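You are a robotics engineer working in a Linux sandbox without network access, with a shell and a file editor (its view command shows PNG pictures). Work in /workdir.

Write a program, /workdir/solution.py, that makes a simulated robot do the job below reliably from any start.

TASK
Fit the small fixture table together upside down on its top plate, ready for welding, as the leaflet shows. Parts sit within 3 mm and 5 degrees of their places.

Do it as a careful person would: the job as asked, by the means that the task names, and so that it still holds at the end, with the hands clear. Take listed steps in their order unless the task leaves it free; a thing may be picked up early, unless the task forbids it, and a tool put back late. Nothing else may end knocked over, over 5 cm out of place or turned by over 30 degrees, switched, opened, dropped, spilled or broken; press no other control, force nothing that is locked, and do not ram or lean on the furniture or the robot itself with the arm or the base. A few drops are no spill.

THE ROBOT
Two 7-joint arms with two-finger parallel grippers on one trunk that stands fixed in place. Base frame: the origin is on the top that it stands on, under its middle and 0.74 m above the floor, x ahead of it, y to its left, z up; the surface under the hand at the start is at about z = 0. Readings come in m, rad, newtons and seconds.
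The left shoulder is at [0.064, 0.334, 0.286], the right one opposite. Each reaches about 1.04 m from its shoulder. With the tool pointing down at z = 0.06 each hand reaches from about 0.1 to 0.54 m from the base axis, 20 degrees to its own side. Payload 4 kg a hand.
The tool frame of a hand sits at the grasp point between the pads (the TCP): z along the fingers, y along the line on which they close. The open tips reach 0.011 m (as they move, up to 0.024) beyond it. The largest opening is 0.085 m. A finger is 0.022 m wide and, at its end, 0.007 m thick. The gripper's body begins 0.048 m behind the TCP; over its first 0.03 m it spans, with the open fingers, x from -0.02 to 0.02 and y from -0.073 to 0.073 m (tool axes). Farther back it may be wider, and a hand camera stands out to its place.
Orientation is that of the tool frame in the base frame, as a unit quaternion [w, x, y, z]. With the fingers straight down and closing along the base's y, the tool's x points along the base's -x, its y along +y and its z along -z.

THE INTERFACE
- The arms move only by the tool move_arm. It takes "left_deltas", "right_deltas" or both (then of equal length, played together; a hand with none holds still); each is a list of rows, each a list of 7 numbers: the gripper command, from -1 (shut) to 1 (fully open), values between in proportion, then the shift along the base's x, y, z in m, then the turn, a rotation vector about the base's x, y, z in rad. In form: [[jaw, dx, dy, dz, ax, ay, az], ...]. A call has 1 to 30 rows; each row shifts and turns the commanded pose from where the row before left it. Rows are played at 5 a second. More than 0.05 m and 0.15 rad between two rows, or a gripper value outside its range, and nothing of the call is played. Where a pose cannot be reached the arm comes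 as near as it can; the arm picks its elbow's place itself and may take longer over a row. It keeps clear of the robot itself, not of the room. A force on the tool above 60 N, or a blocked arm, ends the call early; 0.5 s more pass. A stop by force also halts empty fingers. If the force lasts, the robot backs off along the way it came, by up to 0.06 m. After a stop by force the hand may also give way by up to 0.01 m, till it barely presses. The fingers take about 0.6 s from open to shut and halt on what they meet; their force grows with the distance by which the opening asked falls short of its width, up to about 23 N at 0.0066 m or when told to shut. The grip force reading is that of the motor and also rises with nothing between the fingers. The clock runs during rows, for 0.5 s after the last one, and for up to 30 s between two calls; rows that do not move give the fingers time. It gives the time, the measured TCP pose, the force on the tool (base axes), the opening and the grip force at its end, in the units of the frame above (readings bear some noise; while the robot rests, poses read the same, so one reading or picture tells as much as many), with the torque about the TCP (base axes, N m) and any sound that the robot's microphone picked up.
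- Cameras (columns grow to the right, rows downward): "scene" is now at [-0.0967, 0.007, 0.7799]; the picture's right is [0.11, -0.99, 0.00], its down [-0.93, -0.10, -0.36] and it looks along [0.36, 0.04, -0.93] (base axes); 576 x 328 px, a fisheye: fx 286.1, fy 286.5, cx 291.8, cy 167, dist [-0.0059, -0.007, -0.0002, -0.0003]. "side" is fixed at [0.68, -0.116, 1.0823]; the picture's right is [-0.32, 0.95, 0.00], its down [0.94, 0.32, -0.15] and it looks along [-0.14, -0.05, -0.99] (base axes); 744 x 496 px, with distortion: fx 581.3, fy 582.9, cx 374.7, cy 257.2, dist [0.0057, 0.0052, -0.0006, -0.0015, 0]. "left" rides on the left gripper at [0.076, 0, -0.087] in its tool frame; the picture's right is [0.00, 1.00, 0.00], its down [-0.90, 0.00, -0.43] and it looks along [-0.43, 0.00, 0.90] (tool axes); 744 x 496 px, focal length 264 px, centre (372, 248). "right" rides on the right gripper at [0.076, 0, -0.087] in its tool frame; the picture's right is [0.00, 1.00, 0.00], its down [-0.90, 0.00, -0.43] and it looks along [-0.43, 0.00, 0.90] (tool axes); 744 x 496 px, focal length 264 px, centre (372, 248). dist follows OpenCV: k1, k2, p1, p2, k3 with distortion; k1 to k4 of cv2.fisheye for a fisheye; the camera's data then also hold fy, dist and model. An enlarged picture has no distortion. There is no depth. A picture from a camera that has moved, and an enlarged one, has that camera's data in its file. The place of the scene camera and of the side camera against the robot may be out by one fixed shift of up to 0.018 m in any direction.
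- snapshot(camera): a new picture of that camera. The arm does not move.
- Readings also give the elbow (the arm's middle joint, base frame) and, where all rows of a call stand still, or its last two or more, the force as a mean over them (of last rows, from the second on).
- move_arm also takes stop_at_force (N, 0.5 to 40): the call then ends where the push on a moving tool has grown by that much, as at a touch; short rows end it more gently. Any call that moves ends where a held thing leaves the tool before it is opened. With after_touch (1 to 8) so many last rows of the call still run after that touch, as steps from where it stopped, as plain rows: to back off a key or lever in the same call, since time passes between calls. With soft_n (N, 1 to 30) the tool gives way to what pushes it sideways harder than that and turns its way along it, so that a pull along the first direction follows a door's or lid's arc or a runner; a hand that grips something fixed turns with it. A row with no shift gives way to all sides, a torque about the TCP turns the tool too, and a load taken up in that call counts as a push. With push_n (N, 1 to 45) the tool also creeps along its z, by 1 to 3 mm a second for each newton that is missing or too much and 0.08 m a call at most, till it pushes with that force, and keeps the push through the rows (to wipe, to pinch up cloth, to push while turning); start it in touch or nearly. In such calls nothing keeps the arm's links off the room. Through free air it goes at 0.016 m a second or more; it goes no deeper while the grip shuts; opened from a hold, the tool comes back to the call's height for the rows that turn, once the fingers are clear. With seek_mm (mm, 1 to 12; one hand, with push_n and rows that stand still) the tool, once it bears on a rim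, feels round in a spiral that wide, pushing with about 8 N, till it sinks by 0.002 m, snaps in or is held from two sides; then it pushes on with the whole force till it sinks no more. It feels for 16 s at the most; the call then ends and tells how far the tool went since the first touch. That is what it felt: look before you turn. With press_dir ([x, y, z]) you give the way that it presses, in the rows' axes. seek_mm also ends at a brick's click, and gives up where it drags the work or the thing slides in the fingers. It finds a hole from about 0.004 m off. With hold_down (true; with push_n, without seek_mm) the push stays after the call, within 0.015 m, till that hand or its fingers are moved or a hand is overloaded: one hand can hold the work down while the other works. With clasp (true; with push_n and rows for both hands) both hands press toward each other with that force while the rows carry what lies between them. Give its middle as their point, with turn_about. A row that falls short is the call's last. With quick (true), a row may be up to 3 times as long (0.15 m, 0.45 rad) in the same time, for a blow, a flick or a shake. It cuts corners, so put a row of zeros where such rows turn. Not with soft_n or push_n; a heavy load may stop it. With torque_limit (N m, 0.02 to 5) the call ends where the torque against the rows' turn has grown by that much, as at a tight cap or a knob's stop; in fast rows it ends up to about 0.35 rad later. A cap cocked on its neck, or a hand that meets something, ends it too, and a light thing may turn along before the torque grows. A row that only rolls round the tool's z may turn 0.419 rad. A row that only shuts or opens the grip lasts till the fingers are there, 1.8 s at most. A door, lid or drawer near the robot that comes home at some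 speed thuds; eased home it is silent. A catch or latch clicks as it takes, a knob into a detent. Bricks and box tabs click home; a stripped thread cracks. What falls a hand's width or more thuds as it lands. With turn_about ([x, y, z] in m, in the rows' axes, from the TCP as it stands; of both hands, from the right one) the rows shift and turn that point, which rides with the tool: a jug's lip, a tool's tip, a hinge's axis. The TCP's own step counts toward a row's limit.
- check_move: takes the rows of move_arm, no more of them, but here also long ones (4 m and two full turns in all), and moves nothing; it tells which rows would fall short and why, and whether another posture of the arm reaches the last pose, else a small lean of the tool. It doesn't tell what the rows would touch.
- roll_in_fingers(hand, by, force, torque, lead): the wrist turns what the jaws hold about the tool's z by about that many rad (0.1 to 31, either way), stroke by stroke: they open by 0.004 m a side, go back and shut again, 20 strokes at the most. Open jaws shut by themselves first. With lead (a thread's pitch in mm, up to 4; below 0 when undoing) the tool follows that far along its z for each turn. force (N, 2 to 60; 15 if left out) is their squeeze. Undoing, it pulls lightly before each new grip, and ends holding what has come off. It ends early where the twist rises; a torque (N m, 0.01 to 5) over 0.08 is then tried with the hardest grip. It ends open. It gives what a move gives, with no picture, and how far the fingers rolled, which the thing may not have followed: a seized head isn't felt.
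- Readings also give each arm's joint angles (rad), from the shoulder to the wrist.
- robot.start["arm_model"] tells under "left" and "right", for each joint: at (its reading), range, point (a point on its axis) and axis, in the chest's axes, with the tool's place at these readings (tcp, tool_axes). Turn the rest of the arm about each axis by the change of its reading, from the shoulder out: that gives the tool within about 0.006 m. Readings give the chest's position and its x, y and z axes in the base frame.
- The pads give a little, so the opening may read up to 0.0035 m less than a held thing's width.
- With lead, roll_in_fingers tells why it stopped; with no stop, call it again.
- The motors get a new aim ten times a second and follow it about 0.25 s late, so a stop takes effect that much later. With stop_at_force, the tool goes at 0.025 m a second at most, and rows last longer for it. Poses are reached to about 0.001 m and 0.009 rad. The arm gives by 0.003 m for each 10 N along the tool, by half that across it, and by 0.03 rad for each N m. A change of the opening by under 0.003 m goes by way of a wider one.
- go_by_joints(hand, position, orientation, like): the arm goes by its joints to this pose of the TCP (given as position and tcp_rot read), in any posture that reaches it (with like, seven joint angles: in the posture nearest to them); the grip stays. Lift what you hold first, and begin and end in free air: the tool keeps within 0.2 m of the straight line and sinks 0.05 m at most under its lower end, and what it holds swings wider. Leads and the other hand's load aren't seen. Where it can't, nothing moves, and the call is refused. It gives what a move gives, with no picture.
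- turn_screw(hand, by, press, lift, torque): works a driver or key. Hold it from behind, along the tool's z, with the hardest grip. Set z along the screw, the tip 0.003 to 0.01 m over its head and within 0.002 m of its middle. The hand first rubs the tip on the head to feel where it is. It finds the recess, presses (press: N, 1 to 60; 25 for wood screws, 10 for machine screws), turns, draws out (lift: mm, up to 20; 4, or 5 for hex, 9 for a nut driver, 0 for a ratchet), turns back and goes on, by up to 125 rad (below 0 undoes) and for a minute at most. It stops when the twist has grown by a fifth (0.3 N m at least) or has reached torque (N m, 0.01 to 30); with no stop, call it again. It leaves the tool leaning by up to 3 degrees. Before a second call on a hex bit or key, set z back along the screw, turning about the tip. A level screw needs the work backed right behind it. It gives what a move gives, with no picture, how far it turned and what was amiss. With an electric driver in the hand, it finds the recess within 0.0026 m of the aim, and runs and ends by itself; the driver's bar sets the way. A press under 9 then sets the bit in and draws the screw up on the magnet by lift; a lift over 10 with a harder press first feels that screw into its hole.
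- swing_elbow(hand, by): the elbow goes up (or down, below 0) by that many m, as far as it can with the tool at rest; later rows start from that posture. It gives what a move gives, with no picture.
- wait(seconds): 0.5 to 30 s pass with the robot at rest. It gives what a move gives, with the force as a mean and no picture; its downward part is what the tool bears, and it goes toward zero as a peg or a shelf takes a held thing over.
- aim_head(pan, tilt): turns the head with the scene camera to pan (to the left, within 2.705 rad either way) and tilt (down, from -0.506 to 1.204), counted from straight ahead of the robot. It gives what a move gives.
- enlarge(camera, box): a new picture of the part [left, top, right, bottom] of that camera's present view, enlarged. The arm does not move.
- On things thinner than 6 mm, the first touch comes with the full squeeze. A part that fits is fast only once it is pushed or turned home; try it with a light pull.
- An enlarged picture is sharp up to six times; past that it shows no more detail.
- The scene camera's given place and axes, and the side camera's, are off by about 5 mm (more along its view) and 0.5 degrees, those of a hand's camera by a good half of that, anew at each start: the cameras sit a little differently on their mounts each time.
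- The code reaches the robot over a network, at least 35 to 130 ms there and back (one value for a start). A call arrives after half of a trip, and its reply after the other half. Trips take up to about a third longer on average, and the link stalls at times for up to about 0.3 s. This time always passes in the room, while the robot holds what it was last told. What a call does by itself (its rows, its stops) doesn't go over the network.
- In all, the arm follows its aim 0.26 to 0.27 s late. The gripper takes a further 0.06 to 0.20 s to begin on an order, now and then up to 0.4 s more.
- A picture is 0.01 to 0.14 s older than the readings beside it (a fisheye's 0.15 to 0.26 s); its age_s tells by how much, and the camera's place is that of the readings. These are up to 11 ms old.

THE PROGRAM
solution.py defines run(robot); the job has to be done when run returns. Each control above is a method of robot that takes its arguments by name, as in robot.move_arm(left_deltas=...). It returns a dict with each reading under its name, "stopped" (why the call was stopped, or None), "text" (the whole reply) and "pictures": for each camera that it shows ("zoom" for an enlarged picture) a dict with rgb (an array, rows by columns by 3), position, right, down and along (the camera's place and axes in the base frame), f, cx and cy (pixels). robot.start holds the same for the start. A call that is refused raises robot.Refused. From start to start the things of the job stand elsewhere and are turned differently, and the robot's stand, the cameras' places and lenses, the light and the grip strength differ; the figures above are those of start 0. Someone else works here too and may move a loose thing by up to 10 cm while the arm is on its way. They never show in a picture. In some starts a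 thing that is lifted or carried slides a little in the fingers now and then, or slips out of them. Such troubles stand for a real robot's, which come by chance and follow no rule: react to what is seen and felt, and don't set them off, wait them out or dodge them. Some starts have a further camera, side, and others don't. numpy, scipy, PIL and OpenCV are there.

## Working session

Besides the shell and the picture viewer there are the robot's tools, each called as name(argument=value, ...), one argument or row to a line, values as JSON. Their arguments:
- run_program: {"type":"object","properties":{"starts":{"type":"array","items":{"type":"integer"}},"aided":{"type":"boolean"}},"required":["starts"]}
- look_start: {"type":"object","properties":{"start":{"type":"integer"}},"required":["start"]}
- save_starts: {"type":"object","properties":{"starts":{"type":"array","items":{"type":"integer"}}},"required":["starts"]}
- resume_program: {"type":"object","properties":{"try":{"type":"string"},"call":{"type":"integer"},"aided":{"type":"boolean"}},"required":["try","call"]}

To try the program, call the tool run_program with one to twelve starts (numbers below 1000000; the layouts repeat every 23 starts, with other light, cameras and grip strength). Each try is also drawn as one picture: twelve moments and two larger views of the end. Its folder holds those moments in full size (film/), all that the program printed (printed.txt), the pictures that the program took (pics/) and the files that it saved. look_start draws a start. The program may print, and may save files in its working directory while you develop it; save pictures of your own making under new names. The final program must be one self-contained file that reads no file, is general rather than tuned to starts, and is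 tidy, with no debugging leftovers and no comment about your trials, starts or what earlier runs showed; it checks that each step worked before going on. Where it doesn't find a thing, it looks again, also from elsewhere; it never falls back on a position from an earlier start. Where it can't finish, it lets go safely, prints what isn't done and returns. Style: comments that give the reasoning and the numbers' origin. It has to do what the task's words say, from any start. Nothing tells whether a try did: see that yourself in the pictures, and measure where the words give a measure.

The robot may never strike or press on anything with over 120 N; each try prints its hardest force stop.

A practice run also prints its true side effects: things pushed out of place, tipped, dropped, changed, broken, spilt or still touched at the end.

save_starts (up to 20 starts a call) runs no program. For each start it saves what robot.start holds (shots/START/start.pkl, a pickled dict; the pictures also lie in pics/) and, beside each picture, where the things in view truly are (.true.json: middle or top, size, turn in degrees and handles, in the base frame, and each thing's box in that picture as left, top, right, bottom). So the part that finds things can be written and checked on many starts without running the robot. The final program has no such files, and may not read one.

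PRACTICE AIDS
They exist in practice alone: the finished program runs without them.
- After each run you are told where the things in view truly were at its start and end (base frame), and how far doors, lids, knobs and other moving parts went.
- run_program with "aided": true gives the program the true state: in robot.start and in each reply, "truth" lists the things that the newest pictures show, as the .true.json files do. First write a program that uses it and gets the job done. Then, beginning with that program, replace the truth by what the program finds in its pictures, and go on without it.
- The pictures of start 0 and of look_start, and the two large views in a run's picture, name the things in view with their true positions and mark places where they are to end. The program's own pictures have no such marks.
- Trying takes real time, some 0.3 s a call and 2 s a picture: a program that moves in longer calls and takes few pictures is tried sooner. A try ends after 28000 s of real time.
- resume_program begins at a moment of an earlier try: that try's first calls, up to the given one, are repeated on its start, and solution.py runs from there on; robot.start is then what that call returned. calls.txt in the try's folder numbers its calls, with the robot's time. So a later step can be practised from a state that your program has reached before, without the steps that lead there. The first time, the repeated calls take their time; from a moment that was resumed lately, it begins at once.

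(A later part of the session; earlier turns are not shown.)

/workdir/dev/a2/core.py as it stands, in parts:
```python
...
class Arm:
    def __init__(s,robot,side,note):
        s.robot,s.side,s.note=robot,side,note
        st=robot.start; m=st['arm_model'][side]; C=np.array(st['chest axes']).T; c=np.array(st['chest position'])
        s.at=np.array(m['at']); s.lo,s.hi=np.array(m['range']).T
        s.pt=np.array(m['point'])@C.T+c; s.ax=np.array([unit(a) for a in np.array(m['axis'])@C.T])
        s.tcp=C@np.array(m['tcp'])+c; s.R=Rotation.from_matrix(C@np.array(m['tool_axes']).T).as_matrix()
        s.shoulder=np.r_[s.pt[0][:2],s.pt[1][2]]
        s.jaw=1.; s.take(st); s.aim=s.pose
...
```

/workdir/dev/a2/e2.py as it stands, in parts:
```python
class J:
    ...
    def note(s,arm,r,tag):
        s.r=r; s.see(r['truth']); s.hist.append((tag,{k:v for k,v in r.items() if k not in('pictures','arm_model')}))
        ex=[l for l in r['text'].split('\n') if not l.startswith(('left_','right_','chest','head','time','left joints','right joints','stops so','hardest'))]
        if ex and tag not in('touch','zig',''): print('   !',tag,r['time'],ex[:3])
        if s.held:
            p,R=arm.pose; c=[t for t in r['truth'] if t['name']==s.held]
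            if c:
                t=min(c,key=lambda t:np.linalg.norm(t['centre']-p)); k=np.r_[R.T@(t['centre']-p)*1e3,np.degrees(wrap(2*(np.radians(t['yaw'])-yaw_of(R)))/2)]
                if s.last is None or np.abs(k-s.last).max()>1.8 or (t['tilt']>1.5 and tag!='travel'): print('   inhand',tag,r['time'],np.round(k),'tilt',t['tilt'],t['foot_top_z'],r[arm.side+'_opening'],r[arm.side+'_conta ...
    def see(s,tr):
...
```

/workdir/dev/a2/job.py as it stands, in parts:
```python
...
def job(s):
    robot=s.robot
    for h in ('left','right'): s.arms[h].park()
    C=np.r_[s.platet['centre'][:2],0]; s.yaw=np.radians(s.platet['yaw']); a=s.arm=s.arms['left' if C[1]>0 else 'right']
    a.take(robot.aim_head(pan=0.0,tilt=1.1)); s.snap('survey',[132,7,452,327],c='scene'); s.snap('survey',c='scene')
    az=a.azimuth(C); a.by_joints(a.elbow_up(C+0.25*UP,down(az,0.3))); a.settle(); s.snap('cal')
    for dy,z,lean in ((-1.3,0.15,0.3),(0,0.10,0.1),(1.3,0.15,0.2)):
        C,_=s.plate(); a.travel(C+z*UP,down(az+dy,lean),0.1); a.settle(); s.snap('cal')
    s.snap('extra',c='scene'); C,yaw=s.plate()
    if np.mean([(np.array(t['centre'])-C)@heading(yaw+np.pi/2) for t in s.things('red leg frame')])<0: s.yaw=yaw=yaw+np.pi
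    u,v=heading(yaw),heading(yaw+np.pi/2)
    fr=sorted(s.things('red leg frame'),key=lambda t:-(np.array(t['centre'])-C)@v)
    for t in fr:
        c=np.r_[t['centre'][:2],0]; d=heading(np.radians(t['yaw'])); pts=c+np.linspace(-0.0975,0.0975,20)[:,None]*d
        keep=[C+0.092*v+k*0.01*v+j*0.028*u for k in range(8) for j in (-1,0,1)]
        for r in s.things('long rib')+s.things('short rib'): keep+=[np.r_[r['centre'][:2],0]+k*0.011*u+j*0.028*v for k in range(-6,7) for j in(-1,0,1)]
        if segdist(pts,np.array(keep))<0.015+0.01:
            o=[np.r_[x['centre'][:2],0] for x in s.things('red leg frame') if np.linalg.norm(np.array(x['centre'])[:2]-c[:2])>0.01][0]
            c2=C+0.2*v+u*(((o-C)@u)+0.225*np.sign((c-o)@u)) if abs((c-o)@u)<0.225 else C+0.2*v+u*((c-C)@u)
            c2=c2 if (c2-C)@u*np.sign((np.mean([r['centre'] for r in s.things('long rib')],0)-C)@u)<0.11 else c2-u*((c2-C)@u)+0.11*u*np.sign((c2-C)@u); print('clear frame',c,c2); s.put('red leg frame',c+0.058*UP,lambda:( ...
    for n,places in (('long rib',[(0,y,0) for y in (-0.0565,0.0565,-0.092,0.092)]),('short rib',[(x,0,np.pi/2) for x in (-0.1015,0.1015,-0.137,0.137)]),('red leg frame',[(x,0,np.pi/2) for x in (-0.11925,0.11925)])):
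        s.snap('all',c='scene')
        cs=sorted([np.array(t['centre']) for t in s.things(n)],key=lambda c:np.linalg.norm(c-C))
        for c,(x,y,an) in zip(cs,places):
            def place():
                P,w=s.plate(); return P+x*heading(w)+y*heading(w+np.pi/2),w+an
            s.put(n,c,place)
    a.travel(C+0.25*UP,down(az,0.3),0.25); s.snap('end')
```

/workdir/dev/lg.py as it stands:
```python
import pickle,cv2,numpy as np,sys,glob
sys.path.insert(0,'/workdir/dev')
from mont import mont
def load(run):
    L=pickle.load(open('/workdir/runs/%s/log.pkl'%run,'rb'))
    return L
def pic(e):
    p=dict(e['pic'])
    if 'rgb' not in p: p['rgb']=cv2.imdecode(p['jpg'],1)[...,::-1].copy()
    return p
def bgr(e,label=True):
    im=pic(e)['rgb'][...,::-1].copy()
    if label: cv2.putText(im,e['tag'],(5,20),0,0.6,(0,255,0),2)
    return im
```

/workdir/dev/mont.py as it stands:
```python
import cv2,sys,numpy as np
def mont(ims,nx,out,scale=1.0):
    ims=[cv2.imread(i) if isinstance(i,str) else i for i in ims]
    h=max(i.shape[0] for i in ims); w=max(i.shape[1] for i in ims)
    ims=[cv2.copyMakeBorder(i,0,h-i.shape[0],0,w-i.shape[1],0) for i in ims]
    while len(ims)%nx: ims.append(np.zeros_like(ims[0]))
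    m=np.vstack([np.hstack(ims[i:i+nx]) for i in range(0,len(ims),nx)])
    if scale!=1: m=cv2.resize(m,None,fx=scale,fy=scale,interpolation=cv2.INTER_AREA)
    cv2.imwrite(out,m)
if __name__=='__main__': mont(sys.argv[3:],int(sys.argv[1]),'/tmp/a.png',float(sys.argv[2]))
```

View /tmp/a.png

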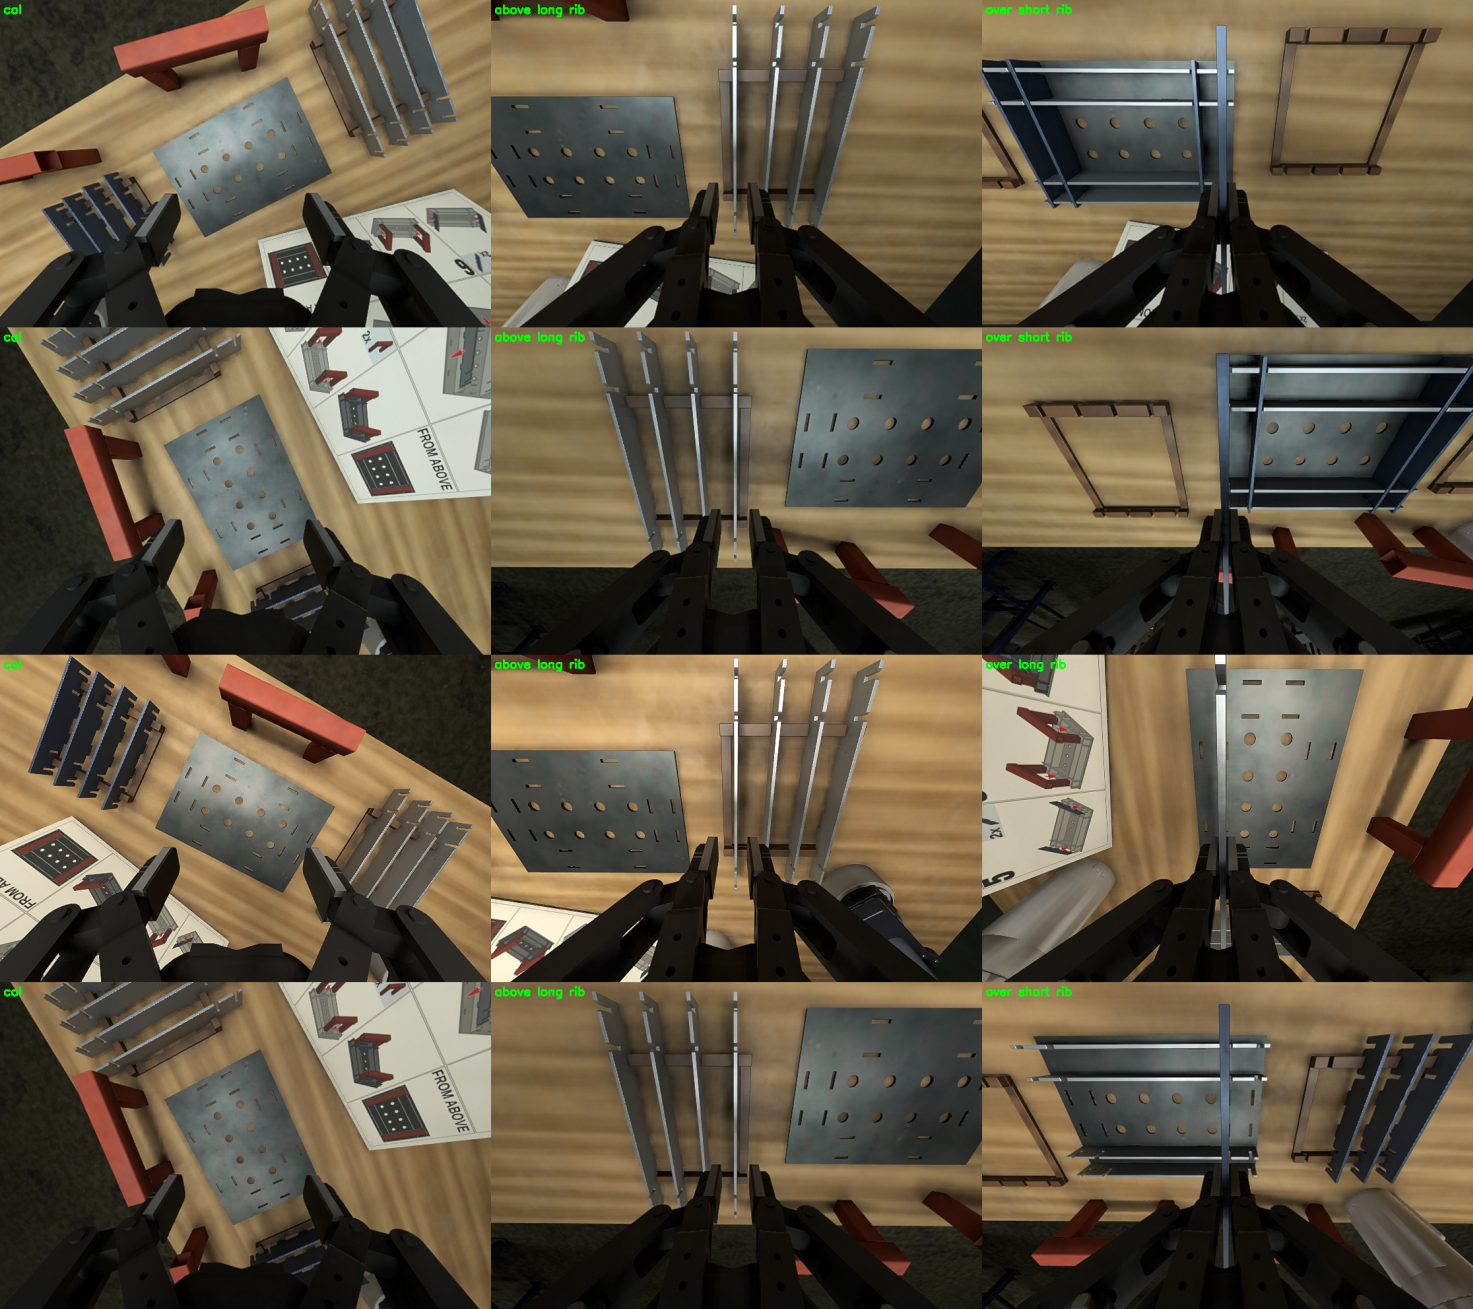

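```bash
mkdir -p /workdir/dev/s; cd /workdir/dev/s; cat > 10_geom.py <<'E'
import itertools

import cv2
import numpy as np
from scipy.ndimage import gaussian_filter1d, map_coordinates
from scipy.optimize import least_squares
from scipy.spatial.transform import Rotation

# ---------------------------------------------------------------- poses

UP = np.array([0.0, 0.0, 1.0])


def unit(v):
    v = np.asarray(v, float)
    return v / (np.linalg.norm(v, axis=-1, keepdims=True) + 1e-12)


def turn(v):
    return Rotation.from_rotvec(np.asarray(v, float)).as_matrix()


def rotvec(R):
    return Rotation.from_matrix(R).as_rotvec()


def wrap(angle):
    return (angle + np.pi) % (2 * np.pi) - np.pi


def heading(angle):
    return np.array([np.cos(angle), np.sin(angle), 0.0])


def bearing(v):
    return np.arctan2(v[1], v[0])


def at_height(p, z):
    return np.array([p[0], p[1], z])


class Pose:
    """A place p and axes R (columns); a @ b chains two poses, a(points) maps points."""

    def __init__(self, p=(0, 0, 0), R=np.eye(3)):
        self.p, self.R = np.array(p, float), np.array(R, float)

    def __matmul__(self, other):
        return Pose(self(other.p), self.R @ other.R)

    def __call__(self, points):
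        return np.asarray(points) @ self.R.T + self.p

    def __add__(self, shift):
        return Pose(self.p + shift, self.R)

    def inverse(self):
        return Pose(-self.p @ self.R, self.R.T)

    def nudged(self, x):
        """Shifted by x[:3] and turned by x[3:], both in its own axes."""
        return self @ Pose(x[:3], turn(x[3:]))


def level(p, yaw):
    return Pose(p, turn(yaw * UP))


# ---------------------------------------------------------------- the parts

class Shape:
    """A solid made of boxes (x0, x1, y0, y1, z0, z1), with points along its edges.

    Own axes: x along the part, y through it, z up as it is to stand; origin in its middle.
    """

    def __init__(self, name, colour, boxes, rounding=0.0):
        self.name, self.colour, self.rounding = name, colour, rounding
        self.boxes = np.array(boxes, float).reshape(-1, 3, 2)
        self.half = self.boxes[..., 1].max(0)
        rows = []
        for box, axis in itertools.product(self.boxes, range(3)):
            i, j = (axis + 1) % 3, (axis + 2) % 3
            count = max(3, round(np.ptp(box[axis]) / 0.005))
            for a, b, t in itertools.product((0, 1), (0, 1), (np.arange(count) + 0.5) / count):
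                point = np.empty(3)
                point[[axis, i, j]] = box[axis, 0] + t * np.ptp(box[axis]), box[i, a], box[j, b]
                rows.append((point, (2 * a - 1) * np.eye(3)[i], (2 * b - 1) * np.eye(3)[j]))
        rows = np.array(rows)
        # Where another box carries one of the two faces on, the edge is only a seam.
        step = 1e-4 * (rows[:, 1] - rows[:, 2])
        real = (self.distance(rows[:, 0] + step) > 0) & (self.distance(rows[:, 0] - step) > 0)
        self.edges = rows[real]         # point, and the normals of the two faces that meet there
        self.skin = rows[real, 0]

    def distance(self, points):
        gap = np.maximum(self.boxes[..., 0] - points[:, None], points[:, None] - self.boxes[..., 1])
        return np.linalg.norm(np.maximum(gap, 0), axis=2).min(1)


def rib_shape(name, length, tab_at, notches_at, notched_top):
    """4 mm sheet, 36 mm high on two tabs of 22 x 4 mm; notches of 5 x 18 mm."""
    cuts = sorted([-length / 2, length / 2]
                  + [s * n + d for n in notches_at for s in (-1, 1) for d in (-0.0025, 0.0025)])
    plain, notched = ((-0.016, 0.002), (0.002, 0.02))[::1 if notched_top else -1]
    outline = ([(cuts[0], cuts[-1], *plain)] + [(a, b, *notched) for a, b in zip(cuts[::2], cuts[1::2])]
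               + [(s * tab_at - 0.011, s * tab_at + 0.011, -0.02, -0.016) for s in (-1, 1)])
    shape = Shape(name, 'steel', [(a, b, -0.002, 0.002, c, d) for a, b, c, d in outline])
    # The mouth of each notch is chamfered by 2 mm, so its corners lie that far off.
    x, _, z = shape.edges[:, 0].T
    off = x - np.sign(x) * min_by_size(np.abs(x)[:, None] - notches_at, notches_at)
    depth = np.abs(z - (0.02 if notched_top else -0.016))
    mouth = np.abs(off) < 0.0046 - np.minimum(depth, 0.0022)
    corner = mouth & (depth < 1e-6) & (np.abs(shape.edges[:, 1:, 0]).sum(1) > 0)
    shape.edges[corner, 0, 0] += 0.002 * np.sign(off[corner])
    shape.edges = shape.edges[corner | ~mouth]
    return shape


def min_by_size(differences, values):
    return np.asarray(values)[np.abs(differences).argmin(1)]


LONG_AT = (0.0565, 0.092)       # inner and outer long ribs, from the plate's middle
SHORT_AT = (0.1015, 0.137)      # inner and outer short ribs
LONG = rib_shape('long rib', 0.296, 0.060, SHORT_AT, True)
SHORT = rib_shape('short rib', 0.206, 0.026, LONG_AT, False)
FRAME = Shape('leg frame', 'red', [(-0.0975, 0.0975, -0.015, 0.015, 0.0275, 0.0575)]
              + [(s * 0.07425 - 0.015, s * 0.07425 + 0.015, -0.015, 0.015, -0.0575, 0.0275) for s in (-1, 1)],
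              rounding=0.003)


def plate_shape():
    """Only the top face's rims: slots of 23 x 5 mm for the tabs, and eight holes of 16 mm."""
    shape = Shape('plate', 'steel', [(-0.15, 0.15, -0.105, 0.105, -0.0025, 0.0025)])
    rows = [row for row in shape.edges if row[1:, 2].sum() > 0]
    slots = ([(0.060, y, 0.0115, 0.0025) for y in LONG_AT] + [(x, 0.026, 0.0025, 0.0115) for x in SHORT_AT])
    for signs in itertools.product((-1, 1), (-1, 1), (1,)):
        for (x, y, a, b), side in itertools.product(slots, (-1, 1)):
            for t in np.linspace(-1, 1, 9 if a > b else 3)[1:-1]:
                rows.append(np.array([(x + t * a, y + side * b, 0.0025), UP, (0, -side, 0)]) * signs)
            for t in np.linspace(-1, 1, 9 if b > a else 3)[1:-1]:
                rows.append(np.array([(x + side * a, y + t * b, 0.0025), UP, (-side, 0, 0)]) * signs)
        for x, angle in itertools.product((0.025, 0.075), np.arange(20) * np.pi / 10):
            rows.append(np.array([0.008 * heading(angle) + (x, 0.025, 0.0025), UP, -heading(angle)]) * signs)
    shape.edges = np.array(rows)
    return shape


PLATE = plate_shape()


class Thing:
    """A shape at a pose in the base frame."""

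    def __init__(self, shape, pose):
        self.shape, self.pose = shape, pose

    def distance(self, points):
        return self.shape.distance(self.pose.inverse()(points))

    def hides(self, eye, points):
        """Which of the points it hides from the eye (rays against its boxes)."""
        into = self.pose.inverse()
        start = into(points)
        ray = into(eye) - start
        ray[np.abs(ray) < 1e-9] = 1e-9
        cross = (self.shape.boxes - start[:, None, :, None]) / ray[:, None, :, None]
        enter, leave = cross.min(3).max(2), cross.max(3).min(2)
        return ((enter < leave) & (leave > 0) & (enter < 1)).any(1)
E
cat > 20_vision.py <<'E'
# ---------------------------------------------------------------- seeing

def ramp(value, low, high):
    return np.clip((value - low) / (high - low), 0, 1)


class View:
    """One picture without distortion: its camera, and how much each pixel looks like a part."""

    def __init__(self, picture, correction=np.zeros(6), opening=None):
        axes = np.column_stack([picture['right'], picture['down'], picture['along']])
        self.given = Pose(picture['position'], Rotation.from_matrix(axes).as_matrix())
        self.camera = self.given.nudged(correction)
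        self.f = picture['f']
        self.centre = np.array([picture['cx'], picture['cy']]) - 0.5    # pixels counted at their middles
        # The cameras' colour casts differ, so each picture is balanced to make the bench's wood
        # (its commonest warm colour) come out as 160 : 133 : 94. Steel is then grey or bluish.
        rgb = picture['rgb'].astype(np.float32) + 6
        r, g, b = rgb.reshape(-1, 3).T
        wood = (r > 1.3 * b) & (r * b < 1.02 * g * g) & (g > 60)
        if wood.mean() > 0.03:
            rgb *= np.float32((160, 133, 94) / np.median(rgb.reshape(-1, 3)[wood], axis=0))
        r, g, b = np.log(cv2.GaussianBlur(rgb, (0, 0), 0.6)).transpose(2, 0, 1)
        red = ramp(r - g, 0.4, 0.65)
        self.rgb = rgb
        self.mask = {'steel': ramp(r - b, 0.42, 0.16), 'red': red}
        self.wood = (np.abs(r - b - 0.56) < 0.16) & (np.abs(r - g - 0.2) < 0.09) & (g > np.log(50))
        self.clear = np.ones(r.shape, np.uint8)
        if opening is not None:
            self.blank_fingers(opening)

    def blank_fingers(self, opening):
        """The gripper's outline in its own camera, as tangents from the optical axis."""
        inner = opening / 2 / 0.125
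        finger = [(inner - 0.015, 0.06), (inner + 0.13, 0.06), (inner + 0.24, 0.28), (inner + 0.47, 0.28),
                  (inner + 1.3, 0.85), (inner + 1.3, 1.1), (-0.1, 1.1), (-0.1, 0.68), (inner - 0.015, 0.68)]
        for side in (-1, 1):
            cv2.fillPoly(self.clear, [np.int32(self.centre + self.f * np.array(finger) * (side, 1))], 0)

    def project(self, points, camera=None):
        x = (camera or self.camera).inverse()(points)
        return self.centre + self.f * x[..., :2] / np.maximum(x[..., 2:], 1e-3)

    def read(self, layer, pixels, outside=0.0):
        return map_coordinates(layer, [pixels[..., 1], pixels[..., 0]], output=np.float32, order=1, cval=outside)

    def shows(self, points):
        return self.read(self.clear, self.project(points)) > 0.99

    def edges_of(self, thing, others, reach, creases):
        """Measures the thing's edges: seeks each visible edge point within reach (m) across its edge.

        Returns the model's points (own axes), the pixels found, the normals in the picture, and
        for each point whether an edge was there.
        """
        shape, eye = thing.shape, thing.pose.inverse()(self.camera.p)
        point, first, second = shape.edges.transpose(1, 0, 2)
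        sight, along = eye - point, np.cross(first, second)
        facing = np.array([(sight * first).sum(1) > 0, (sight * second).sum(1) > 0])
        rim = facing[0] != facing[1]
        out = unit(np.cross(along, sight))
        out *= np.sign((out * (first + second)).sum(1, keepdims=True))
        world = thing.pose(point + 3e-4 * (first + second))
        # Edges on the bench are left out: their shadows would shift them.
        use = (rim | (creases & facing.all(0) & (shape.rounding == 0))) & (world[:, 2] > 0.002) & self.shows(world)
        for other in [thing, *others]:
            use[use] = ~other.hides(self.camera.p, world[use])
        # A tube's long corners are rounded; its outline runs inside the sharp corner.
        lengthwise = np.abs(along[:, 0] * (point[:, 2] > 0.027) + along[:, 2] * (point[:, 2] < 0.027))
        point = point + shape.rounding * lengthwise[:, None] * (out - first - second)
        point, along, out, rim = point[use], along[use], out[use], rim[use]
        pixel = self.project(thing.pose(point))
        tangent = unit(self.project(thing.pose(point + 1e-4 * along)) - pixel)
        normal = tangent[:, ::-1] * (-1, 1)
        normal *= np.sign(((self.project(thing.pose(point + 1e-4 * out)) - pixel) * normal).sum(1, keepdims=True))
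        span = max(1.5, reach * self.f / np.linalg.norm(eye))
        steps = np.arange(-round(2 * span) - 6, round(2 * span) + 7) / 2
        probes = (pixel[:, None, None] + steps[:, None, None] * normal[:, None, None]
                  + np.array([-1, 0, 1])[:, None] * tangent[:, None, None])

        def slope(layer, blur):
            return gaussian_filter1d(self.read(layer, probes, np.nan).mean(2), blur, 1, order=1, mode='nearest')

        strength = np.nan_to_num(np.sqrt(sum(slope(self.rgb[..., c], 1.3) ** 2 for c in range(3))))
        # Of the peaks, prefer a near one, and on a rim one where the part's colour ends.
        leaving = np.nan_to_num(-slope(self.mask[shape.colour], 2.5)) * 7 * rim[:, None]
        peak = (strength >= np.roll(strength, 1, 1)) & (strength > np.roll(strength, -1, 1)) & (np.abs(steps) <= span)
        merit = peak * np.sqrt(strength) * np.maximum(0, 0.3 + leaving) * np.exp(-0.5 * (steps / span) ** 2)
        best, rows = np.clip(merit.argmax(1), 1, len(steps) - 2), np.arange(len(point))
        before, top, after = (strength[rows, best + k] for k in (-1, 0, 1))
        shift = steps[best] + 0.25 * (before - after) / np.minimum(before - 2 * top + after, -1e-6)
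        inside = self.read(self.mask[shape.colour], pixel + (shift[:, None] - 1.2) * normal)
        found = (merit.max(1, initial=0) > 0) & (top > 3) & (inside > 0.4)
        return point, pixel + shift[:, None] * normal, normal, found

    def bars(self, shape, height, around, radius, count):
        """Rough poses of the shape's main bar, lying level at that height near a point.

        The picture is laid flat at that height and turned in steps; a bar has the part's colour
        along its core, and not on its flanks nor past its ends.
        """
        core, flank = {PLATE: (0.095, 0.118), FRAME: (0.011, 0.034)}.get(shape, (0.001, 0.0225))
        cell = 0.004 if shape is PLATE else 0.002
        half = round((radius + shape.half[0] + 0.03) / cell)
        axis = np.arange(-half, half + 1) * cell
        grid = np.stack([*np.meshgrid(around[0] + axis, around[1] + axis), np.full((len(axis),) * 2, height)], -1)
        flat = self.read(np.where(self.clear, self.mask[shape.colour], 0.5), self.project(grid), 0.5)
        length, width, aside = (round(v / cell) for v in (shape.half[0] - 0.004, core, flank))
        beyond, hits = round((shape.half[0] + 0.01) / cell), []
        for yaw in np.radians(np.arange(0, 180, 1.5)):
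            turned = cv2.warpAffine(flat, cv2.getRotationMatrix2D((half, half), np.degrees(yaw), 1), flat.shape)
            body, strip, end = (cv2.blur(turned, (2 * a + 1, 2 * b + 1))
                                for a, b in ((length, width), (length, 1), (2, max(1, width))))
            score = (body - 0.35 * (np.roll(strip, aside, 0) + np.roll(strip, -aside, 0))
                     - 0.15 * (np.roll(end, beyond, 1) + np.roll(end, -beyond, 1)))
            score[np.hypot(axis, axis[:, None]) > radius] = 0
            for row, col in np.argwhere((score > 0.3) & (score == cv2.dilate(score, np.ones((9, 25))))):
                hits.append((score[row, col], level(at_height(around, height), yaw) + turn(yaw * UP) @ (axis[col], axis[row], 0)))
        poses = []
        for _, pose in sorted(hits, key=lambda hit: -hit[0]):
            if all(np.any(np.abs(other.inverse()(pose.p)[:2]) > (0.04, 0.015)) or abs(other.R[:, 0] @ pose.R[:, 0]) < 0.97
                   for other in poses):
                poses.append(pose)
            if len(poses) == count:
                break
        return poses


def fit(thing, views, others, give, reach=0.004, calibrate=False):
    """Moves the thing till its edges lie on those in the views; returns the share that do.

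    give: how far its pose may be off (shifts and turns in its own axes). With calibrate, the
    common error of the views' camera mount is solved for as well and put into the views.
    """
    start, x = thing.pose, np.zeros(12 if calibrate else 6)
    spread = np.r_[give, [0.005] * 3, [0.01] * 3][:len(x)]      # the mount: as stated for the robot
    for span in (reach, reach / 2, reach / 4, 0, 0):
        seen = [view.edges_of(thing, others, span, span == 0 and thing.shape is not PLATE) for view in views]

        def misses(x):
            pose = start.nudged(x[:6])
            return np.concatenate([
                ((view.project(pose(point[found]), view.given.nudged(x[6:]) if calibrate else None)
                  - pixel[found]) * normal[found]).sum(1) for view, (point, pixel, normal, found) in zip(views, seen)])

        # Robust weights, scaled to the span: a miss of a third of it counts half.
        scale = max(0.4, span * views[0].f / np.linalg.norm(views[0].camera.p - start.p) / 3)
        for _ in range(4):
            miss = misses(x)
            slopes = np.column_stack([(misses(x + 1e-6 * e) - miss) / 1e-6 for e in np.eye(len(x))])
            weighted = slopes.T / (scale ** 2 + miss ** 2) / 4      # neighbouring points err together
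            x -= np.linalg.solve(weighted @ slopes + np.diag(spread ** -2.0), weighted @ miss + x / spread ** 2)
        thing.pose = start.nudged(x[:6])
        if calibrate:
            for view in views:
                view.camera = view.given.nudged(x[6:])
    thing.error = np.sqrt(np.diag(np.linalg.inv(weighted @ slopes + np.diag(spread ** -2.0))))[:6]
    return (np.abs(misses(x)) < 1).sum() / max(30, sum(len(found) for *_, found in seen))
E
cat > /workdir/dev/tv.py <<'E'
import sys,time; sys.path.insert(0,'/workdir/dev')
from lg import *
for f in ('10_geom.py','20_vision.py'): exec(open('/workdir/dev/s/'+f).read())
np.set_printoptions(precision=2,suppress=True,linewidth=170)
SH={'long rib':LONG,'short rib':SHORT,'red leg frame':FRAME}
def view(e,corr=np.zeros(6)):
    return View(pic(e),corr,None if e['cam']=='scene' else e['read'][e['cam']+'_opening'])
def tthing(t):
    return Thing(SH.get(t['name'],PLATE),level(t['centre'] if t['name'] in SH else [*t['centre'][:2],0.0025],np.radians(t['yaw'])))
def draw(v,things,others=(),z=1):
    im=np.clip(v.rgb[...,::-1],0,255).astype('u1'); im[v.clear==0]=im[v.clear==0]//2+60
    im=cv2.resize(im,None,fx=z,fy=z,interpolation=cv2.INTER_CUBIC)
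    for t in things:
        point,pixel,normal,found=v.edges_of(t,[o for o in others if o is not t],0,t.shape is not PLATE); u=v.project(t.pose(point))
        ok=found&(np.abs(((u-pixel)*normal).sum(1))<1)
        for q,o in zip(u,ok): cv2.circle(im,tuple(np.int32(((q+.5)*z-.5)*16)),14,(0,255,0) if o else (255,0,255),-1,cv2.LINE_AA,4)
    return im
def diff(t,tt):
    d=tt.pose.inverse()@t.pose
    if d.R[0,0]<0: d=d@level((0,0,0),np.pi)
    return np.r_[d.p*1e3,np.degrees(rotvec(d.R))]
FLAT=np.array([.02,.02,1e-4,1e-4,1e-4,.1])
def calib(L):
    vs=[view(e) for e in L if e['tag']=='cal']; pl=tthing(L[2]['plate']); q=fit(pl,vs,[],FLAT,0.010,True); q=fit(pl,vs,[],FLAT,0.003,True)
    c=vs[0].given.inverse()@vs[0].camera
    return np.r_[c.p,rotvec(c.R)],pl,q,vs
RUNS=['013_start%d'%i for i in (0,1,2,5,6,7,8,9,10,11,12,22)]
E
cat > /tmp/m.py <<'E'
exec(open('/workdir/dev/tv.py').read())
print([len(s.edges) for s in (LONG,SHORT,FRAME,PLATE)])
ims=[]
for r in RUNS:
    L=load(r); v=view(L[0]); t0=time.time(); c=v.bars(PLATE,0.005,(0.45,0),0.45,4); t1=time.time()
    o=[]
    for p in c:
        t=Thing(PLATE,Pose(at_height(p.p,0.0025),p.R)); q=fit(t,[v],[],FLAT*(1,1,200,200,200,1),0.01); o.append((q,t))
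    t2=time.time(); q,t=max(o,key=lambda k:k[0])
    corr,pl,qq,vs=calib(L)
    print(r,np.array([k[0] for k in o]),diff(t,tthing(L[0]['plate']))[[0,1,2,5]],'%.1f %.1f %.1f'%(t1-t0,t2-t1,time.time()-t2),'cal',corr*1e3,'%.2f'%qq,diff(pl,tthing(L[2]['plate']))[[0,1,5]])
    if r==RUNS[1]: ims=[draw(v,[t]),draw(vs[0],[pl]),draw(vs[2],[pl]),draw(view(L[[e['tag'] for e in L].index('over long rib')],corr),[pl])]
mont(ims,2,'/tmp/a.png')
E
python /tmp/m.py
```

```text
[384, 312, 364, 620]
013_start0 [0.82 0.55 0.13 0.3 ] [13.44 17.15 -6.21 -0.24] 0.2 0.1 0.4 cal [ 2.   -0.98  1.47 -1.66  6.12  4.81] 0.97 [ 0.47  1.19 -0.23]
013_start1 [0.97 0.23 0.24 0.25] [-16.58  -2.96  -2.73  -0.02] 0.2 0.1 0.4 cal [ 1.49 -0.49 -1.97 -3.63 -3.98 -1.94] 0.98 [ 0.05 -0.36  0.13]
013_start2 [0.94 0.23 0.35 0.22] [14.33  6.39 -5.66 -0.25] 0.2 0.1 0.4 cal [ 0.81 -1.1  -2.57 -7.79  3.98 -2.06] 0.98 [0.16 0.66 0.25]
013_start5 [0.96 0.25 0.18 0.18] [ 9.56 -1.73 -2.98  0.11] 0.2 0.1 0.4 cal [ 0.49 -1.85 -3.3   2.48  1.32  1.76] 0.98 [ 0.31  0.33 -0.08]
013_start6 [0.94 0.16 0.2  0.26] [13.85 10.13 -0.39 -0.13] 0.2 0.1 0.4 cal [-0.56 -0.96 -0.04 -2.06  5.76 -3.06] 0.99 [-0.61  0.37  0.18]
013_start7 [0.93 0.16 0.17 0.12] [-5.56  7.08 -6.86  0.38] 0.3 0.1 0.4 cal [2.61 0.58 2.62 4.42 0.22 1.01] 0.96 [-0.2   0.5  -0.22]
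013_start8 [0.9  0.23 0.29 0.31] [ 2.45 -8.75 -1.78 -0.05] 0.2 0.1 0.4 cal [-1.42  0.06 -2.52  2.03  1.23 -6.89] 0.90 [0.23 0.01 0.35]
013_start9 [0.94 0.32 0.21 0.27] [ 1.67  3.    4.28 -0.01] 0.2 0.1 0.4 cal [ 1.2  -0.61 -2.9  -0.3  -4.87 -5.84] 0.98 [-0.12 -0.06  0.17]
013_start10 [0.73 0.19 0.2  0.26] [  4.53   9.65 -11.24  -0.2 ] 0.2 0.1 0.4 cal [-1.42 -0.33 -1.58 -0.71  0.09 -5.17] 0.99 [-0.18  0.52  0.11]
013_start11 [0.99 0.33 0.31 0.2 ] [-4.62  1.2  -3.46 -0.25] 0.2 0.1 0.4 cal [-0.93  1.7  -3.82 -5.17 -3.45 -4.43] 0.98 [0.26 0.14 0.2 ]
013_start12 [0.95 0.23 0.31 0.25] [ 9.8   5.23 -1.24  0.37] 0.2 0.1 0.4 cal [-0.34 -2.41 -7.84  0.99 -0.69 -7.88] 0.99 [-0.67 -0.2   0.28]
013_start22 [0.93 0.35 0.27 0.28] [-9.68 -9.2  -0.13 -0.28] 0.3 0.1 0.4 cal [ 1.22  1.43 -5.67 -1.89 -4.22 -2.47] 0.98 [ 0.53 -0.16  0.26]
```

```bash
cd /workdir/dev; cat > /tmp/m.py <<'E'
exec(open('/workdir/dev/tv.py').read())
ims=[]
for r in RUNS[:11]:
    L=load(r); corr,pl,qq,vs=calib(L); print(r)
    last=None
    for i,e in enumerate(L):
        k,_,n=e['tag'].partition(' ')
        if n not in SH: continue
        sh=SH[n]; side=e['cam']; rd=e['read']; w,x,y,z=rd[side+'_tcp_rot']; tool=Pose(rd[side+'_position'],Rotation.from_quat([x,y,z,w]).as_matrix())
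        tr=[t for t in e['truth'] if t['name']==n]
        if not tr: continue
        v=view(e,corr)
        if k=='above':
            t=min(tr,key=lambda t:np.linalg.norm(np.array(t['centre'][:2])-tool.p[:2])); tt=tthing(t)
            oth=[tthing(o) for o in e['truth'] if o['name'] in SH and o is not t]
            t0=time.time(); c=v.bars(sh,0.1 if sh is FRAME else 0.026,tt.pose.p,0.02,1)
            if not c: print('  NONE',n); continue
            th=Thing(sh,Pose(at_height(c[0].p,tt.pose.p[2]),c[0].R)); d0=diff(th,tt)
            q=fit(th,[v],oth,np.array([.01,.01,3e-4,.003 if sh is FRAME else .05,.002,.05]),0.006)
            print('  %-10s'%n[:9],d0[[0,1,5]],'q %.2f'%q,diff(th,tt),'err',th.error[:3]*1e3,end=' ')
            last=th
            if r==RUNS[1] and len(ims)<0: ims.append(draw(v,[th],oth))
        elif k in('gripped','over','hover'):
            if k=='gripped':
                rel=tool.inverse()@last.pose; 
                th=Thing(sh,last.pose+tool.R[:,1]*-(tool.inverse()(last.pose.p+(0.013 if sh is not FRAME else 0.045)*UP))[1]); rel=tool.inverse()@th.pose
            th=Thing(sh,tool@rel)
            q=fit(th,[v],[],np.array([.003,.001,.01,.002,.05,.005]),0.001)
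            new=tool.inverse()@th.pose; d=rel.inverse()@new
            t=min(tr,key=lambda t:np.linalg.norm(np.array(t['centre'])-tool.p)); tz=(t['centre'][2]-(tool@rel).p[2])*1e3
            print('| %s q%.1f x%.1f z%.1f p%.1f (%.1f,%d)'%(k[0],q,d.p[0]*1e3,d.p[2]*1e3,np.degrees(rotvec(d.R)[1]),tz,t['tilt']),end='\n' if k=='hover' else '')
            if r==RUNS[1] and len(ims)<9 and i>17 and i%2: ims.append(draw(v,[th],[],2)[:660,500:1000])
    print()
    if r==RUNS[3]: break
mont(ims,3,'/tmp/a.png',0.8)
E
python /tmp/m.py
```

```text
013_start0
  red leg f  [ 6.03  1.89 -1.  ] q 0.98 [-0.04  0.99 -0.04 -0.    0.02 -0.01] err [0.23 0.18 0.27] | g q0.0 x0.0 z0.0 p0.0 (0.0,1)| o q0.0 x0.0 z0.0 p-0.0 (-0.3,0)  long rib   [18.  0. -0.] q 0.88 [16.24  0.25  0.04  0.27  0.01 -0.26] err [0.18 0.06 0.27] | g q0.8 x-0.3 z-4.6 p1.0 (-0.0,0)| o q0.7 x-0.1 z-3.5 p-0.9 (-0.4,0)| h q0.2 x0.7 z-2.3 p0.2 (-1.0,0)
  long rib   [-0.  2. -0.] q 1.00 [ 1.81  0.97 -0.06  0.13 -0.02 -0.21] err [0.13 0.14 0.23] | g q0.9 x1.4 z-7.0 p-0.0 (0.1,0)| o q0.2 x0.6 z1.6 p0.3 (-0.4,0)| h q0.2 x0.7 z4.0 p-0.4 (0.1,0)
  long rib   [18.  0. -0.] q 0.84 [16.69  0.32 -0.03 -0.07  0.01 -0.22] err [0.2  0.15 0.27] | g q0.8 x-1.2 z-6.5 p0.8 (0.0,0)| o q0.7 x-0.4 z-1.4 p-0.3 (-3.8,1)| h q0.3 x0.6 z-8.2 p0.5 (-3.9,1)
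  long rib   [18.05  1.53 -1.5 ] q 0.84 [16.74 -0.25  0.05 -0.7  -0.01 -0.24] err [0.18 0.14 0.27] | g q0.7 x-1.9 z-4.9 p1.1 (-0.1,0)| o q0.4 x-0.3 z-7.4 p1.4 (-7.7,1)| h q0.1 x0.6 z5.9 p-0.5 (-6.8,1)
  short rib  [-4.   0.1 -1.5] q 1.00 [ 1.57  0.54 -0.08  0.04  0.01 -0.23] err [0.27 0.11 0.28] | g q1.0 x3.0 z-9.9 p1.4 (0.1,0)| o q0.9 x1.1 z-4.4 p0.4 (-0.4,0)| h q0.9 x1.3 z-4.0 p0.4 (0.2,0)
  short rib  [-6.    0.16 -1.5 ] q 0.90 [-7.72  0.74 -0.01 -0.34  0.   -0.26] err [2.34 0.11 0.3 ] | g q0.8 x-0.4 z-3.2 p-0.0 (0.0,0)| o q0.8 x-0.2 z-10.6 p0.6 (0.2,0)| h q0.8 x0.1 z-10.4 p1.0 (-0.4,0)
  short rib  [-10.05  -1.74  -1.5 ] q 0.90 [-7.9  -0.52 -0.01 -0.1  -0.   -0.16] err [1.97 0.15 0.3 ] | g q0.8 x-0.3 z-2.0 p-0.1 (0.0,0)| o q0.8 x-0.3 z-2.3 p0.0 (0.2,0)| h q0.8 x-0.3 z-10.0 p0.9 (-0.6,0)
  short rib  [16. -2. -0.] q 0.89 [11.81 -0.4  -0.01 -0.42 -0.   -0.2 ] err [1.66 0.12 0.3 ] | g q0.9 x0.3 z-1.1 p0.9 (0.0,0)| o q0.9 x-0.6 z-9.7 p1.5 (-0.8,0)| h q0.9 x-0.5 z-9.5 p1.4 (-0.0,0)
  red leg f  [ 6.05  1.84 -1.5 ] q 0.97 [ 0.14  1.7  -0.07 -0.    0.01 -0.36] err [0.3  0.18 0.28] | g q0.5 x-0.4 z0.4 p1.0 (0.1,1)| o q0.8 x0.0 z-0.3 p0.2 (0.3,1)| h q0.8 x0.0 z-0.3 p0.1 (-0.3,1)
  red leg f  [-8.    0.21 -1.5 ] q 0.93 [ 0.5   1.5  -0.02  0.   -0.01 -0.43] err [0.52 0.18 0.28] | g q0.0 x0.0 z0.0 p0.0 (0.0,1)| o q0.0 x-0.0 z0.0 p0.0 (-7.1,2)| h q0.0 x0.0 z0.0 p-0.0 (-7.3,2)

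013_start1
  long rib   [-16.  -2.  -0.] q 0.84 [-15.63  -0.19  -0.02   0.81   0.     0.11] err [0.19 0.14 0.27] | g q0.3 x0.1 z-2.7 p-0.5 (0.0,0)| o q0.8 x0.3 z-9.2 p-1.1 (-0.6,0)| h q0.7 x0.4 z-4.7 p-2.0 (-0.5,0)
  long rib   [-18.  -2.  -0.] q 0.84 [-15.72  -0.21  -0.01   0.55   0.     0.13] err [0.2  0.15 0.27] | g q0.7 x-0.1 z-4.7 p-0.5 (0.0,0)| o q0.8 x0.6 z-5.1 p-2.0 (-0.2,0)| h q0.6 x1.2 z-9.6 p-3.0 (0.1,0)
  long rib   [-16.   0.  -0.] q 0.77 [-15.76   1.59  -0.04   3.23  -0.01   0.18] err [0.22 0.15 0.27] | g q0.5 x0.5 z8.9 p0.4 (0.2,3)| o q0.7 x1.0 z-7.8 p-0.6 (-0.4,0)| h q0.4 x-0.2 z0.5 p-0.6 (-0.5,0)
  long rib   [18.  4. -0.] q 0.88 [16.91  1.37 -0.03  3.05  0.01  0.11] err [0.33 0.07 0.29] | g q0.7 x-1.1 z-0.8 p0.7 (0.5,7)| o q0.7 x-4.6 z-11.0 p-0.1 (-20.3,0)| h q0.4 x-0.0 z-4.3 p-1.5 (-19.6,0)
  short rib  [6.   0.16 1.5 ] q 0.92 [ 2.88  0.76 -0.01  0.33  0.01  0.15] err [1.02 0.12 0.3 ] | g q0.9 x-0.9 z-4.3 p-0.5 (0.0,0)| o q0.7 x2.6 z-2.9 p-0.3 (-0.7,0)| h q0.8 x0.1 z0.4 p0.4 (-0.4,0)
  short rib  [ 4.  2. -0.] q 0.96 [ 0.47  0.65 -0.01  0.19  0.    0.18] err [0.74 0.11 0.3 ] | g q0.8 x-1.1 z-6.2 p-0.2 (0.0,0)| o q0.7 x1.0 z-0.6 p-0.1 (-0.4,0)| h q0.8 x-1.6 z-4.8 p-0.5 (-0.8,0)
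  short rib  [ 4.  2. -0.] q 0.98 [ 0.11  1.09 -0.06  1.12 -0.01  0.11] err [0.52 0.11 0.29] | g q0.4 x0.2 z4.4 p0.3 (0.1,0)| o q0.5 x0.3 z-2.5 p-0.3 (-0.8,0)| h q0.7 x0.3 z-3.4 p-0.2 (0.2,0)
  short rib  [ 4. -2. -0.] q 1.00 [-0.51 -0.31  0.04  0.35  0.02  0.19] err [0.21 0.11 0.29] | g q0.8 x-0.3 z-5.0 p-0.4 (-0.0,0)| o q0.7 x0.1 z-1.3 p-0.1 (0.2,0)| h q0.6 x-0.3 z-1.4 p-0.4 (-0.3,0)
  red leg f  [4.   0.07 1.  ] q 0.90 [-0.42 -0.26 -0.06  0.    0.02  0.27] err [0.28 0.18 0.28] | g q1.0 x0.4 z-0.7 p0.3 (0.1,0)| o q0.0 x0.0 z0.0 p0.0 (-3.9,0)| h q0.4 x-0.0 z-2.8 p-0.6 (-3.4,0)
  red leg f  [-8.  0. -0.] q 0.74 [-6.56  0.1   0.07  0.   -0.   -0.06] err [0.39 0.18 0.28] | g q0.2 x-0.0 z1.3 p-0.1 (-0.1,0)| o q0.5 x0.0 z-0.7 p0.0 (-0.8,0)| h q0.5 x0.0 z-0.6 p0.0 (-1.2,0)

013_start2
  long rib   [-16.   0.  -0.] q 0.84 [-14.83   0.63  -0.01   0.35   0.     0.26] err [0.19 0.15 0.27] | g q0.8 x1.9 z-2.7 p-1.9 (0.0,0)| o q0.8 x1.3 z-8.6 p-1.9 (-0.6,0)| h q0.6 x0.1 z-0.8 p1.9 (-4.2,1)
  long rib   [-16.   0.  -0.] q 0.84 [-14.8    0.25  -0.05   0.11   0.01   0.27] err [0.2  0.14 0.27] | g q0.8 x0.9 z-5.1 p-1.7 (0.1,0)| o q0.7 x0.0 z-3.6 p-1.3 (-0.2,0)| h q0.3 x-0.6 z0.6 p1.1 (-0.6,0)
  long rib   [-14.   0.  -0.] q 0.81 [-14.75   1.26  -0.     2.66  -0.     0.25] err [0.17 0.15 0.27] | g q0.8 x0.2 z-5.1 p-0.5 (0.1,3)  long rib   [-14.   0.  -0.] q 0.83 [-14.42   0.22  -0.03   2.38   0.02   0.27] err [0.24 0.17 0.27] | g q0.9 x0.8 z-5.4 p-0.8 (0.2,3)| o q0.8 x0.2 z-8.9 p-2.6 (-5.6,1)| h q0.8 x0.9 z-8.0 p-1.9 (-6.2,1)
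  long rib   [18.  2. -0.] q 0.92 [17.73  1.4  -0.01  3.04 -0.    0.14] err [0.23 0.17 0.3 ] | g q0.4 x2.4 z-1.9 p0.6 (0.5,7)| o q0.8 x-1.2 z-0.8 p0.7 (-0.3,0)| h q0.7 x-1.9 z-1.8 p1.4 (0.1,0)
  short rib  [ 6.  2. -0.] q 0.99 [ 0.54  0.59 -0.04  0.38 -0.    0.22] err [0.21 0.11 0.28] | g q0.8 x-0.9 z-5.3 p-0.8 (0.0,0)| o q0.6 x0.6 z1.5 p0.4 (0.2,0)| h q0.7 x0.3 z-0.6 p0.3 (0.2,0)
  short rib  [ 6.  2. -0.] q 1.00 [ 0.43  0.66 -0.07  0.64 -0.01  0.2 ] err [0.22 0.11 0.29] | g q0.7 x-0.4 z-5.6 p-0.1 (0.1,0)| o q0.7 x0.3 z2.2 p0.2 (-0.0,0)| h q0.6 x0.0 z-4.6 p-0.8 (-6.2,1)
  short rib  [ 4.  2. -0.] q 1.00 [ 0.26  0.61 -0.08  0.19 -0.01  0.16] err [0.11 0.1  0.29] | g q0.7 x-0.3 z-7.0 p-0.3 (0.1,0)  short rib  [ 3.95 -2.1  -1.5 ] q 0.88 [ 7.43 -2.66  0.01  0.44 -0.    0.48] err [0.75 0.11 0.3 ] | g q0.4 x-1.3 z-1.7 p0.1 (-1.0,3)| o q0.4 x0.0 z1.6 p0.5 (-0.6,3)| h q0.4 x0.0 z2.4 p-0.1 (-0.8,3)

013_start5
  red leg f  [-6.   -0.16  1.5 ] q 0.93 [ 0.68 -0.35  0.04 -0.    0.    0.45] err [0.49 0.18 0.29] | g q0.4 x0.0 z1.2 p0.7 (-0.0,0)| o q0.3 x-0.2 z-0.9 p1.8 (-0.5,0)  long rib   [ 0.  2. -0.] q 1.00 [ 0.37 -0.13 -0.09 -0.42 -0.   -0.05] err [0.12 0.15 0.23] | g q0.9 x-0.1 z-4.6 p-1.2 (0.1,0)| o q1.0 x-0.8 z-8.3 p-1.5 (-0.8,0)| h q1.0 x-0.5 z-4.9 p-2.9 (0.0,0)
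  long rib   [-16.   2.  -0.] q 0.84 [-15.3    0.1   -0.04  -0.18  -0.01  -0.05] err [0.19 0.14 0.27] | g q0.7 x-0.0 z-5.9 p-0.2 (0.0,0)| o q0.8 x-0.3 z-8.3 p-1.0 (-0.2,0)| h q0.8 x-0.0 z-5.6 p-0.6 (-0.6,0)
  long rib   [ 2.  0. -0.] q 0.96 [ 0.4   0.98 -0.05  2.35  0.02 -0.11] err [0.12 0.17 0.22] | g q0.9 x-0.3 z-5.5 p-0.6 (0.2,3)| o q1.0 x-0.8 z-6.8 p-1.8 (-0.5,0)| h q0.9 x-0.2 z-3.8 p-2.7 (0.1,0)
  long rib   [18.  4. -0.] q 0.85 [16.84  1.95 -0.02  3.9   0.01 -0.07] err [0.23 0.07 0.3 ] | g q0.8 x-0.6 z-2.1 p0.8 (0.6,7)| o q0.5 x-0.9 z-4.7 p0.7 (-0.1,0)| h q0.3 x-1.9 z-3.7 p0.2 (0.7,0)
  short rib  [6.   0.16 1.5 ] q 0.94 [ 3.04  0.12  0.02 -0.53  0.   -0.08] err [0.37 0.11 0.3 ] | g q0.7 x0.0 z-5.1 p-0.8 (-0.0,0)| o q0.5 x0.0 z-2.4 p-0.1 (-3.4,1)| h q0.5 x0.0 z-1.1 p-0.0 (-3.0,1)
  short rib  [ 4. -2. -0.] q 1.00 [ 0.26  0.01 -0.07 -0.12 -0.01 -0.14] err [0.23 0.15 0.29] | g q0.7 x0.0 z-5.3 p-0.1 (0.1,0)| o q0.6 x-0.0 z-2.8 p-0.2 (-0.3,0)| h q0.7 x0.1 z-5.4 p-0.7 (-0.0,0)
  short rib  [ 4.  2. -0.] q 0.98 [ 0.69  0.18 -0.07  0.49 -0.01 -0.  ] err [0.32 0.14 0.29] | g q0.6 x0.0 z-5.0 p-0.4 (0.1,0)  short rib  [ 4.  -0.1 -1.5] q 0.99 [ 0.17 -0.04 -0.07  0.84 -0.03 -0.14] err [0.24 0.12 0.29] | g q0.8 x-0.3 z-5.9 p0.3 (0.1,0)| o q0.4 x-0.0 z1.5 p0.1 (-0.9,0)| h q0.6 x0.1 z-2.5 p-0.1 (0.1,0)
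  short rib  [ 4.  -0.1 -1.5] q 0.97 [-0.23  0.35 -0.06  0.6  -0.02 -0.12] err [0.19 0.11 0.28] | g q0.7 x0.0 z-4.7 p-0.7 (0.1,0)| o q0.6 x-0.5 z2.4 p0.3 (-0.4,0)| h q0.7 x0.0 z-4.1 p-0.8 (-0.5,0)
  red leg f  [-6.   -0.05  0.5 ] q 0.92 [ 0.02 -0.39 -0.07 -0.   -0.03  0.39] err [0.23 0.18 0.27] | g q0.8 x0.0 z0.1 p-0.0 (0.1,1)| o q1.0 x0.1 z-0.1 p0.2 (0.3,1)| h q0.7 x-0.0 z1.4 p-2.0 (-0.1,1)
  red leg f  [-6. -2.  0.] q 0.93 [ 0.45 -0.79 -0.01  0.    0.   -0.01] err [0.5  0.18 0.29] | g q0.8 x0.0 z-0.4 p-0.3 (0.0,0)| o q0.8 x0.0 z-0.6 p-0.4 (-0.2,0)| h q0.8 x0.0 z-0.3 p-0.2 (-0.6,0)
```

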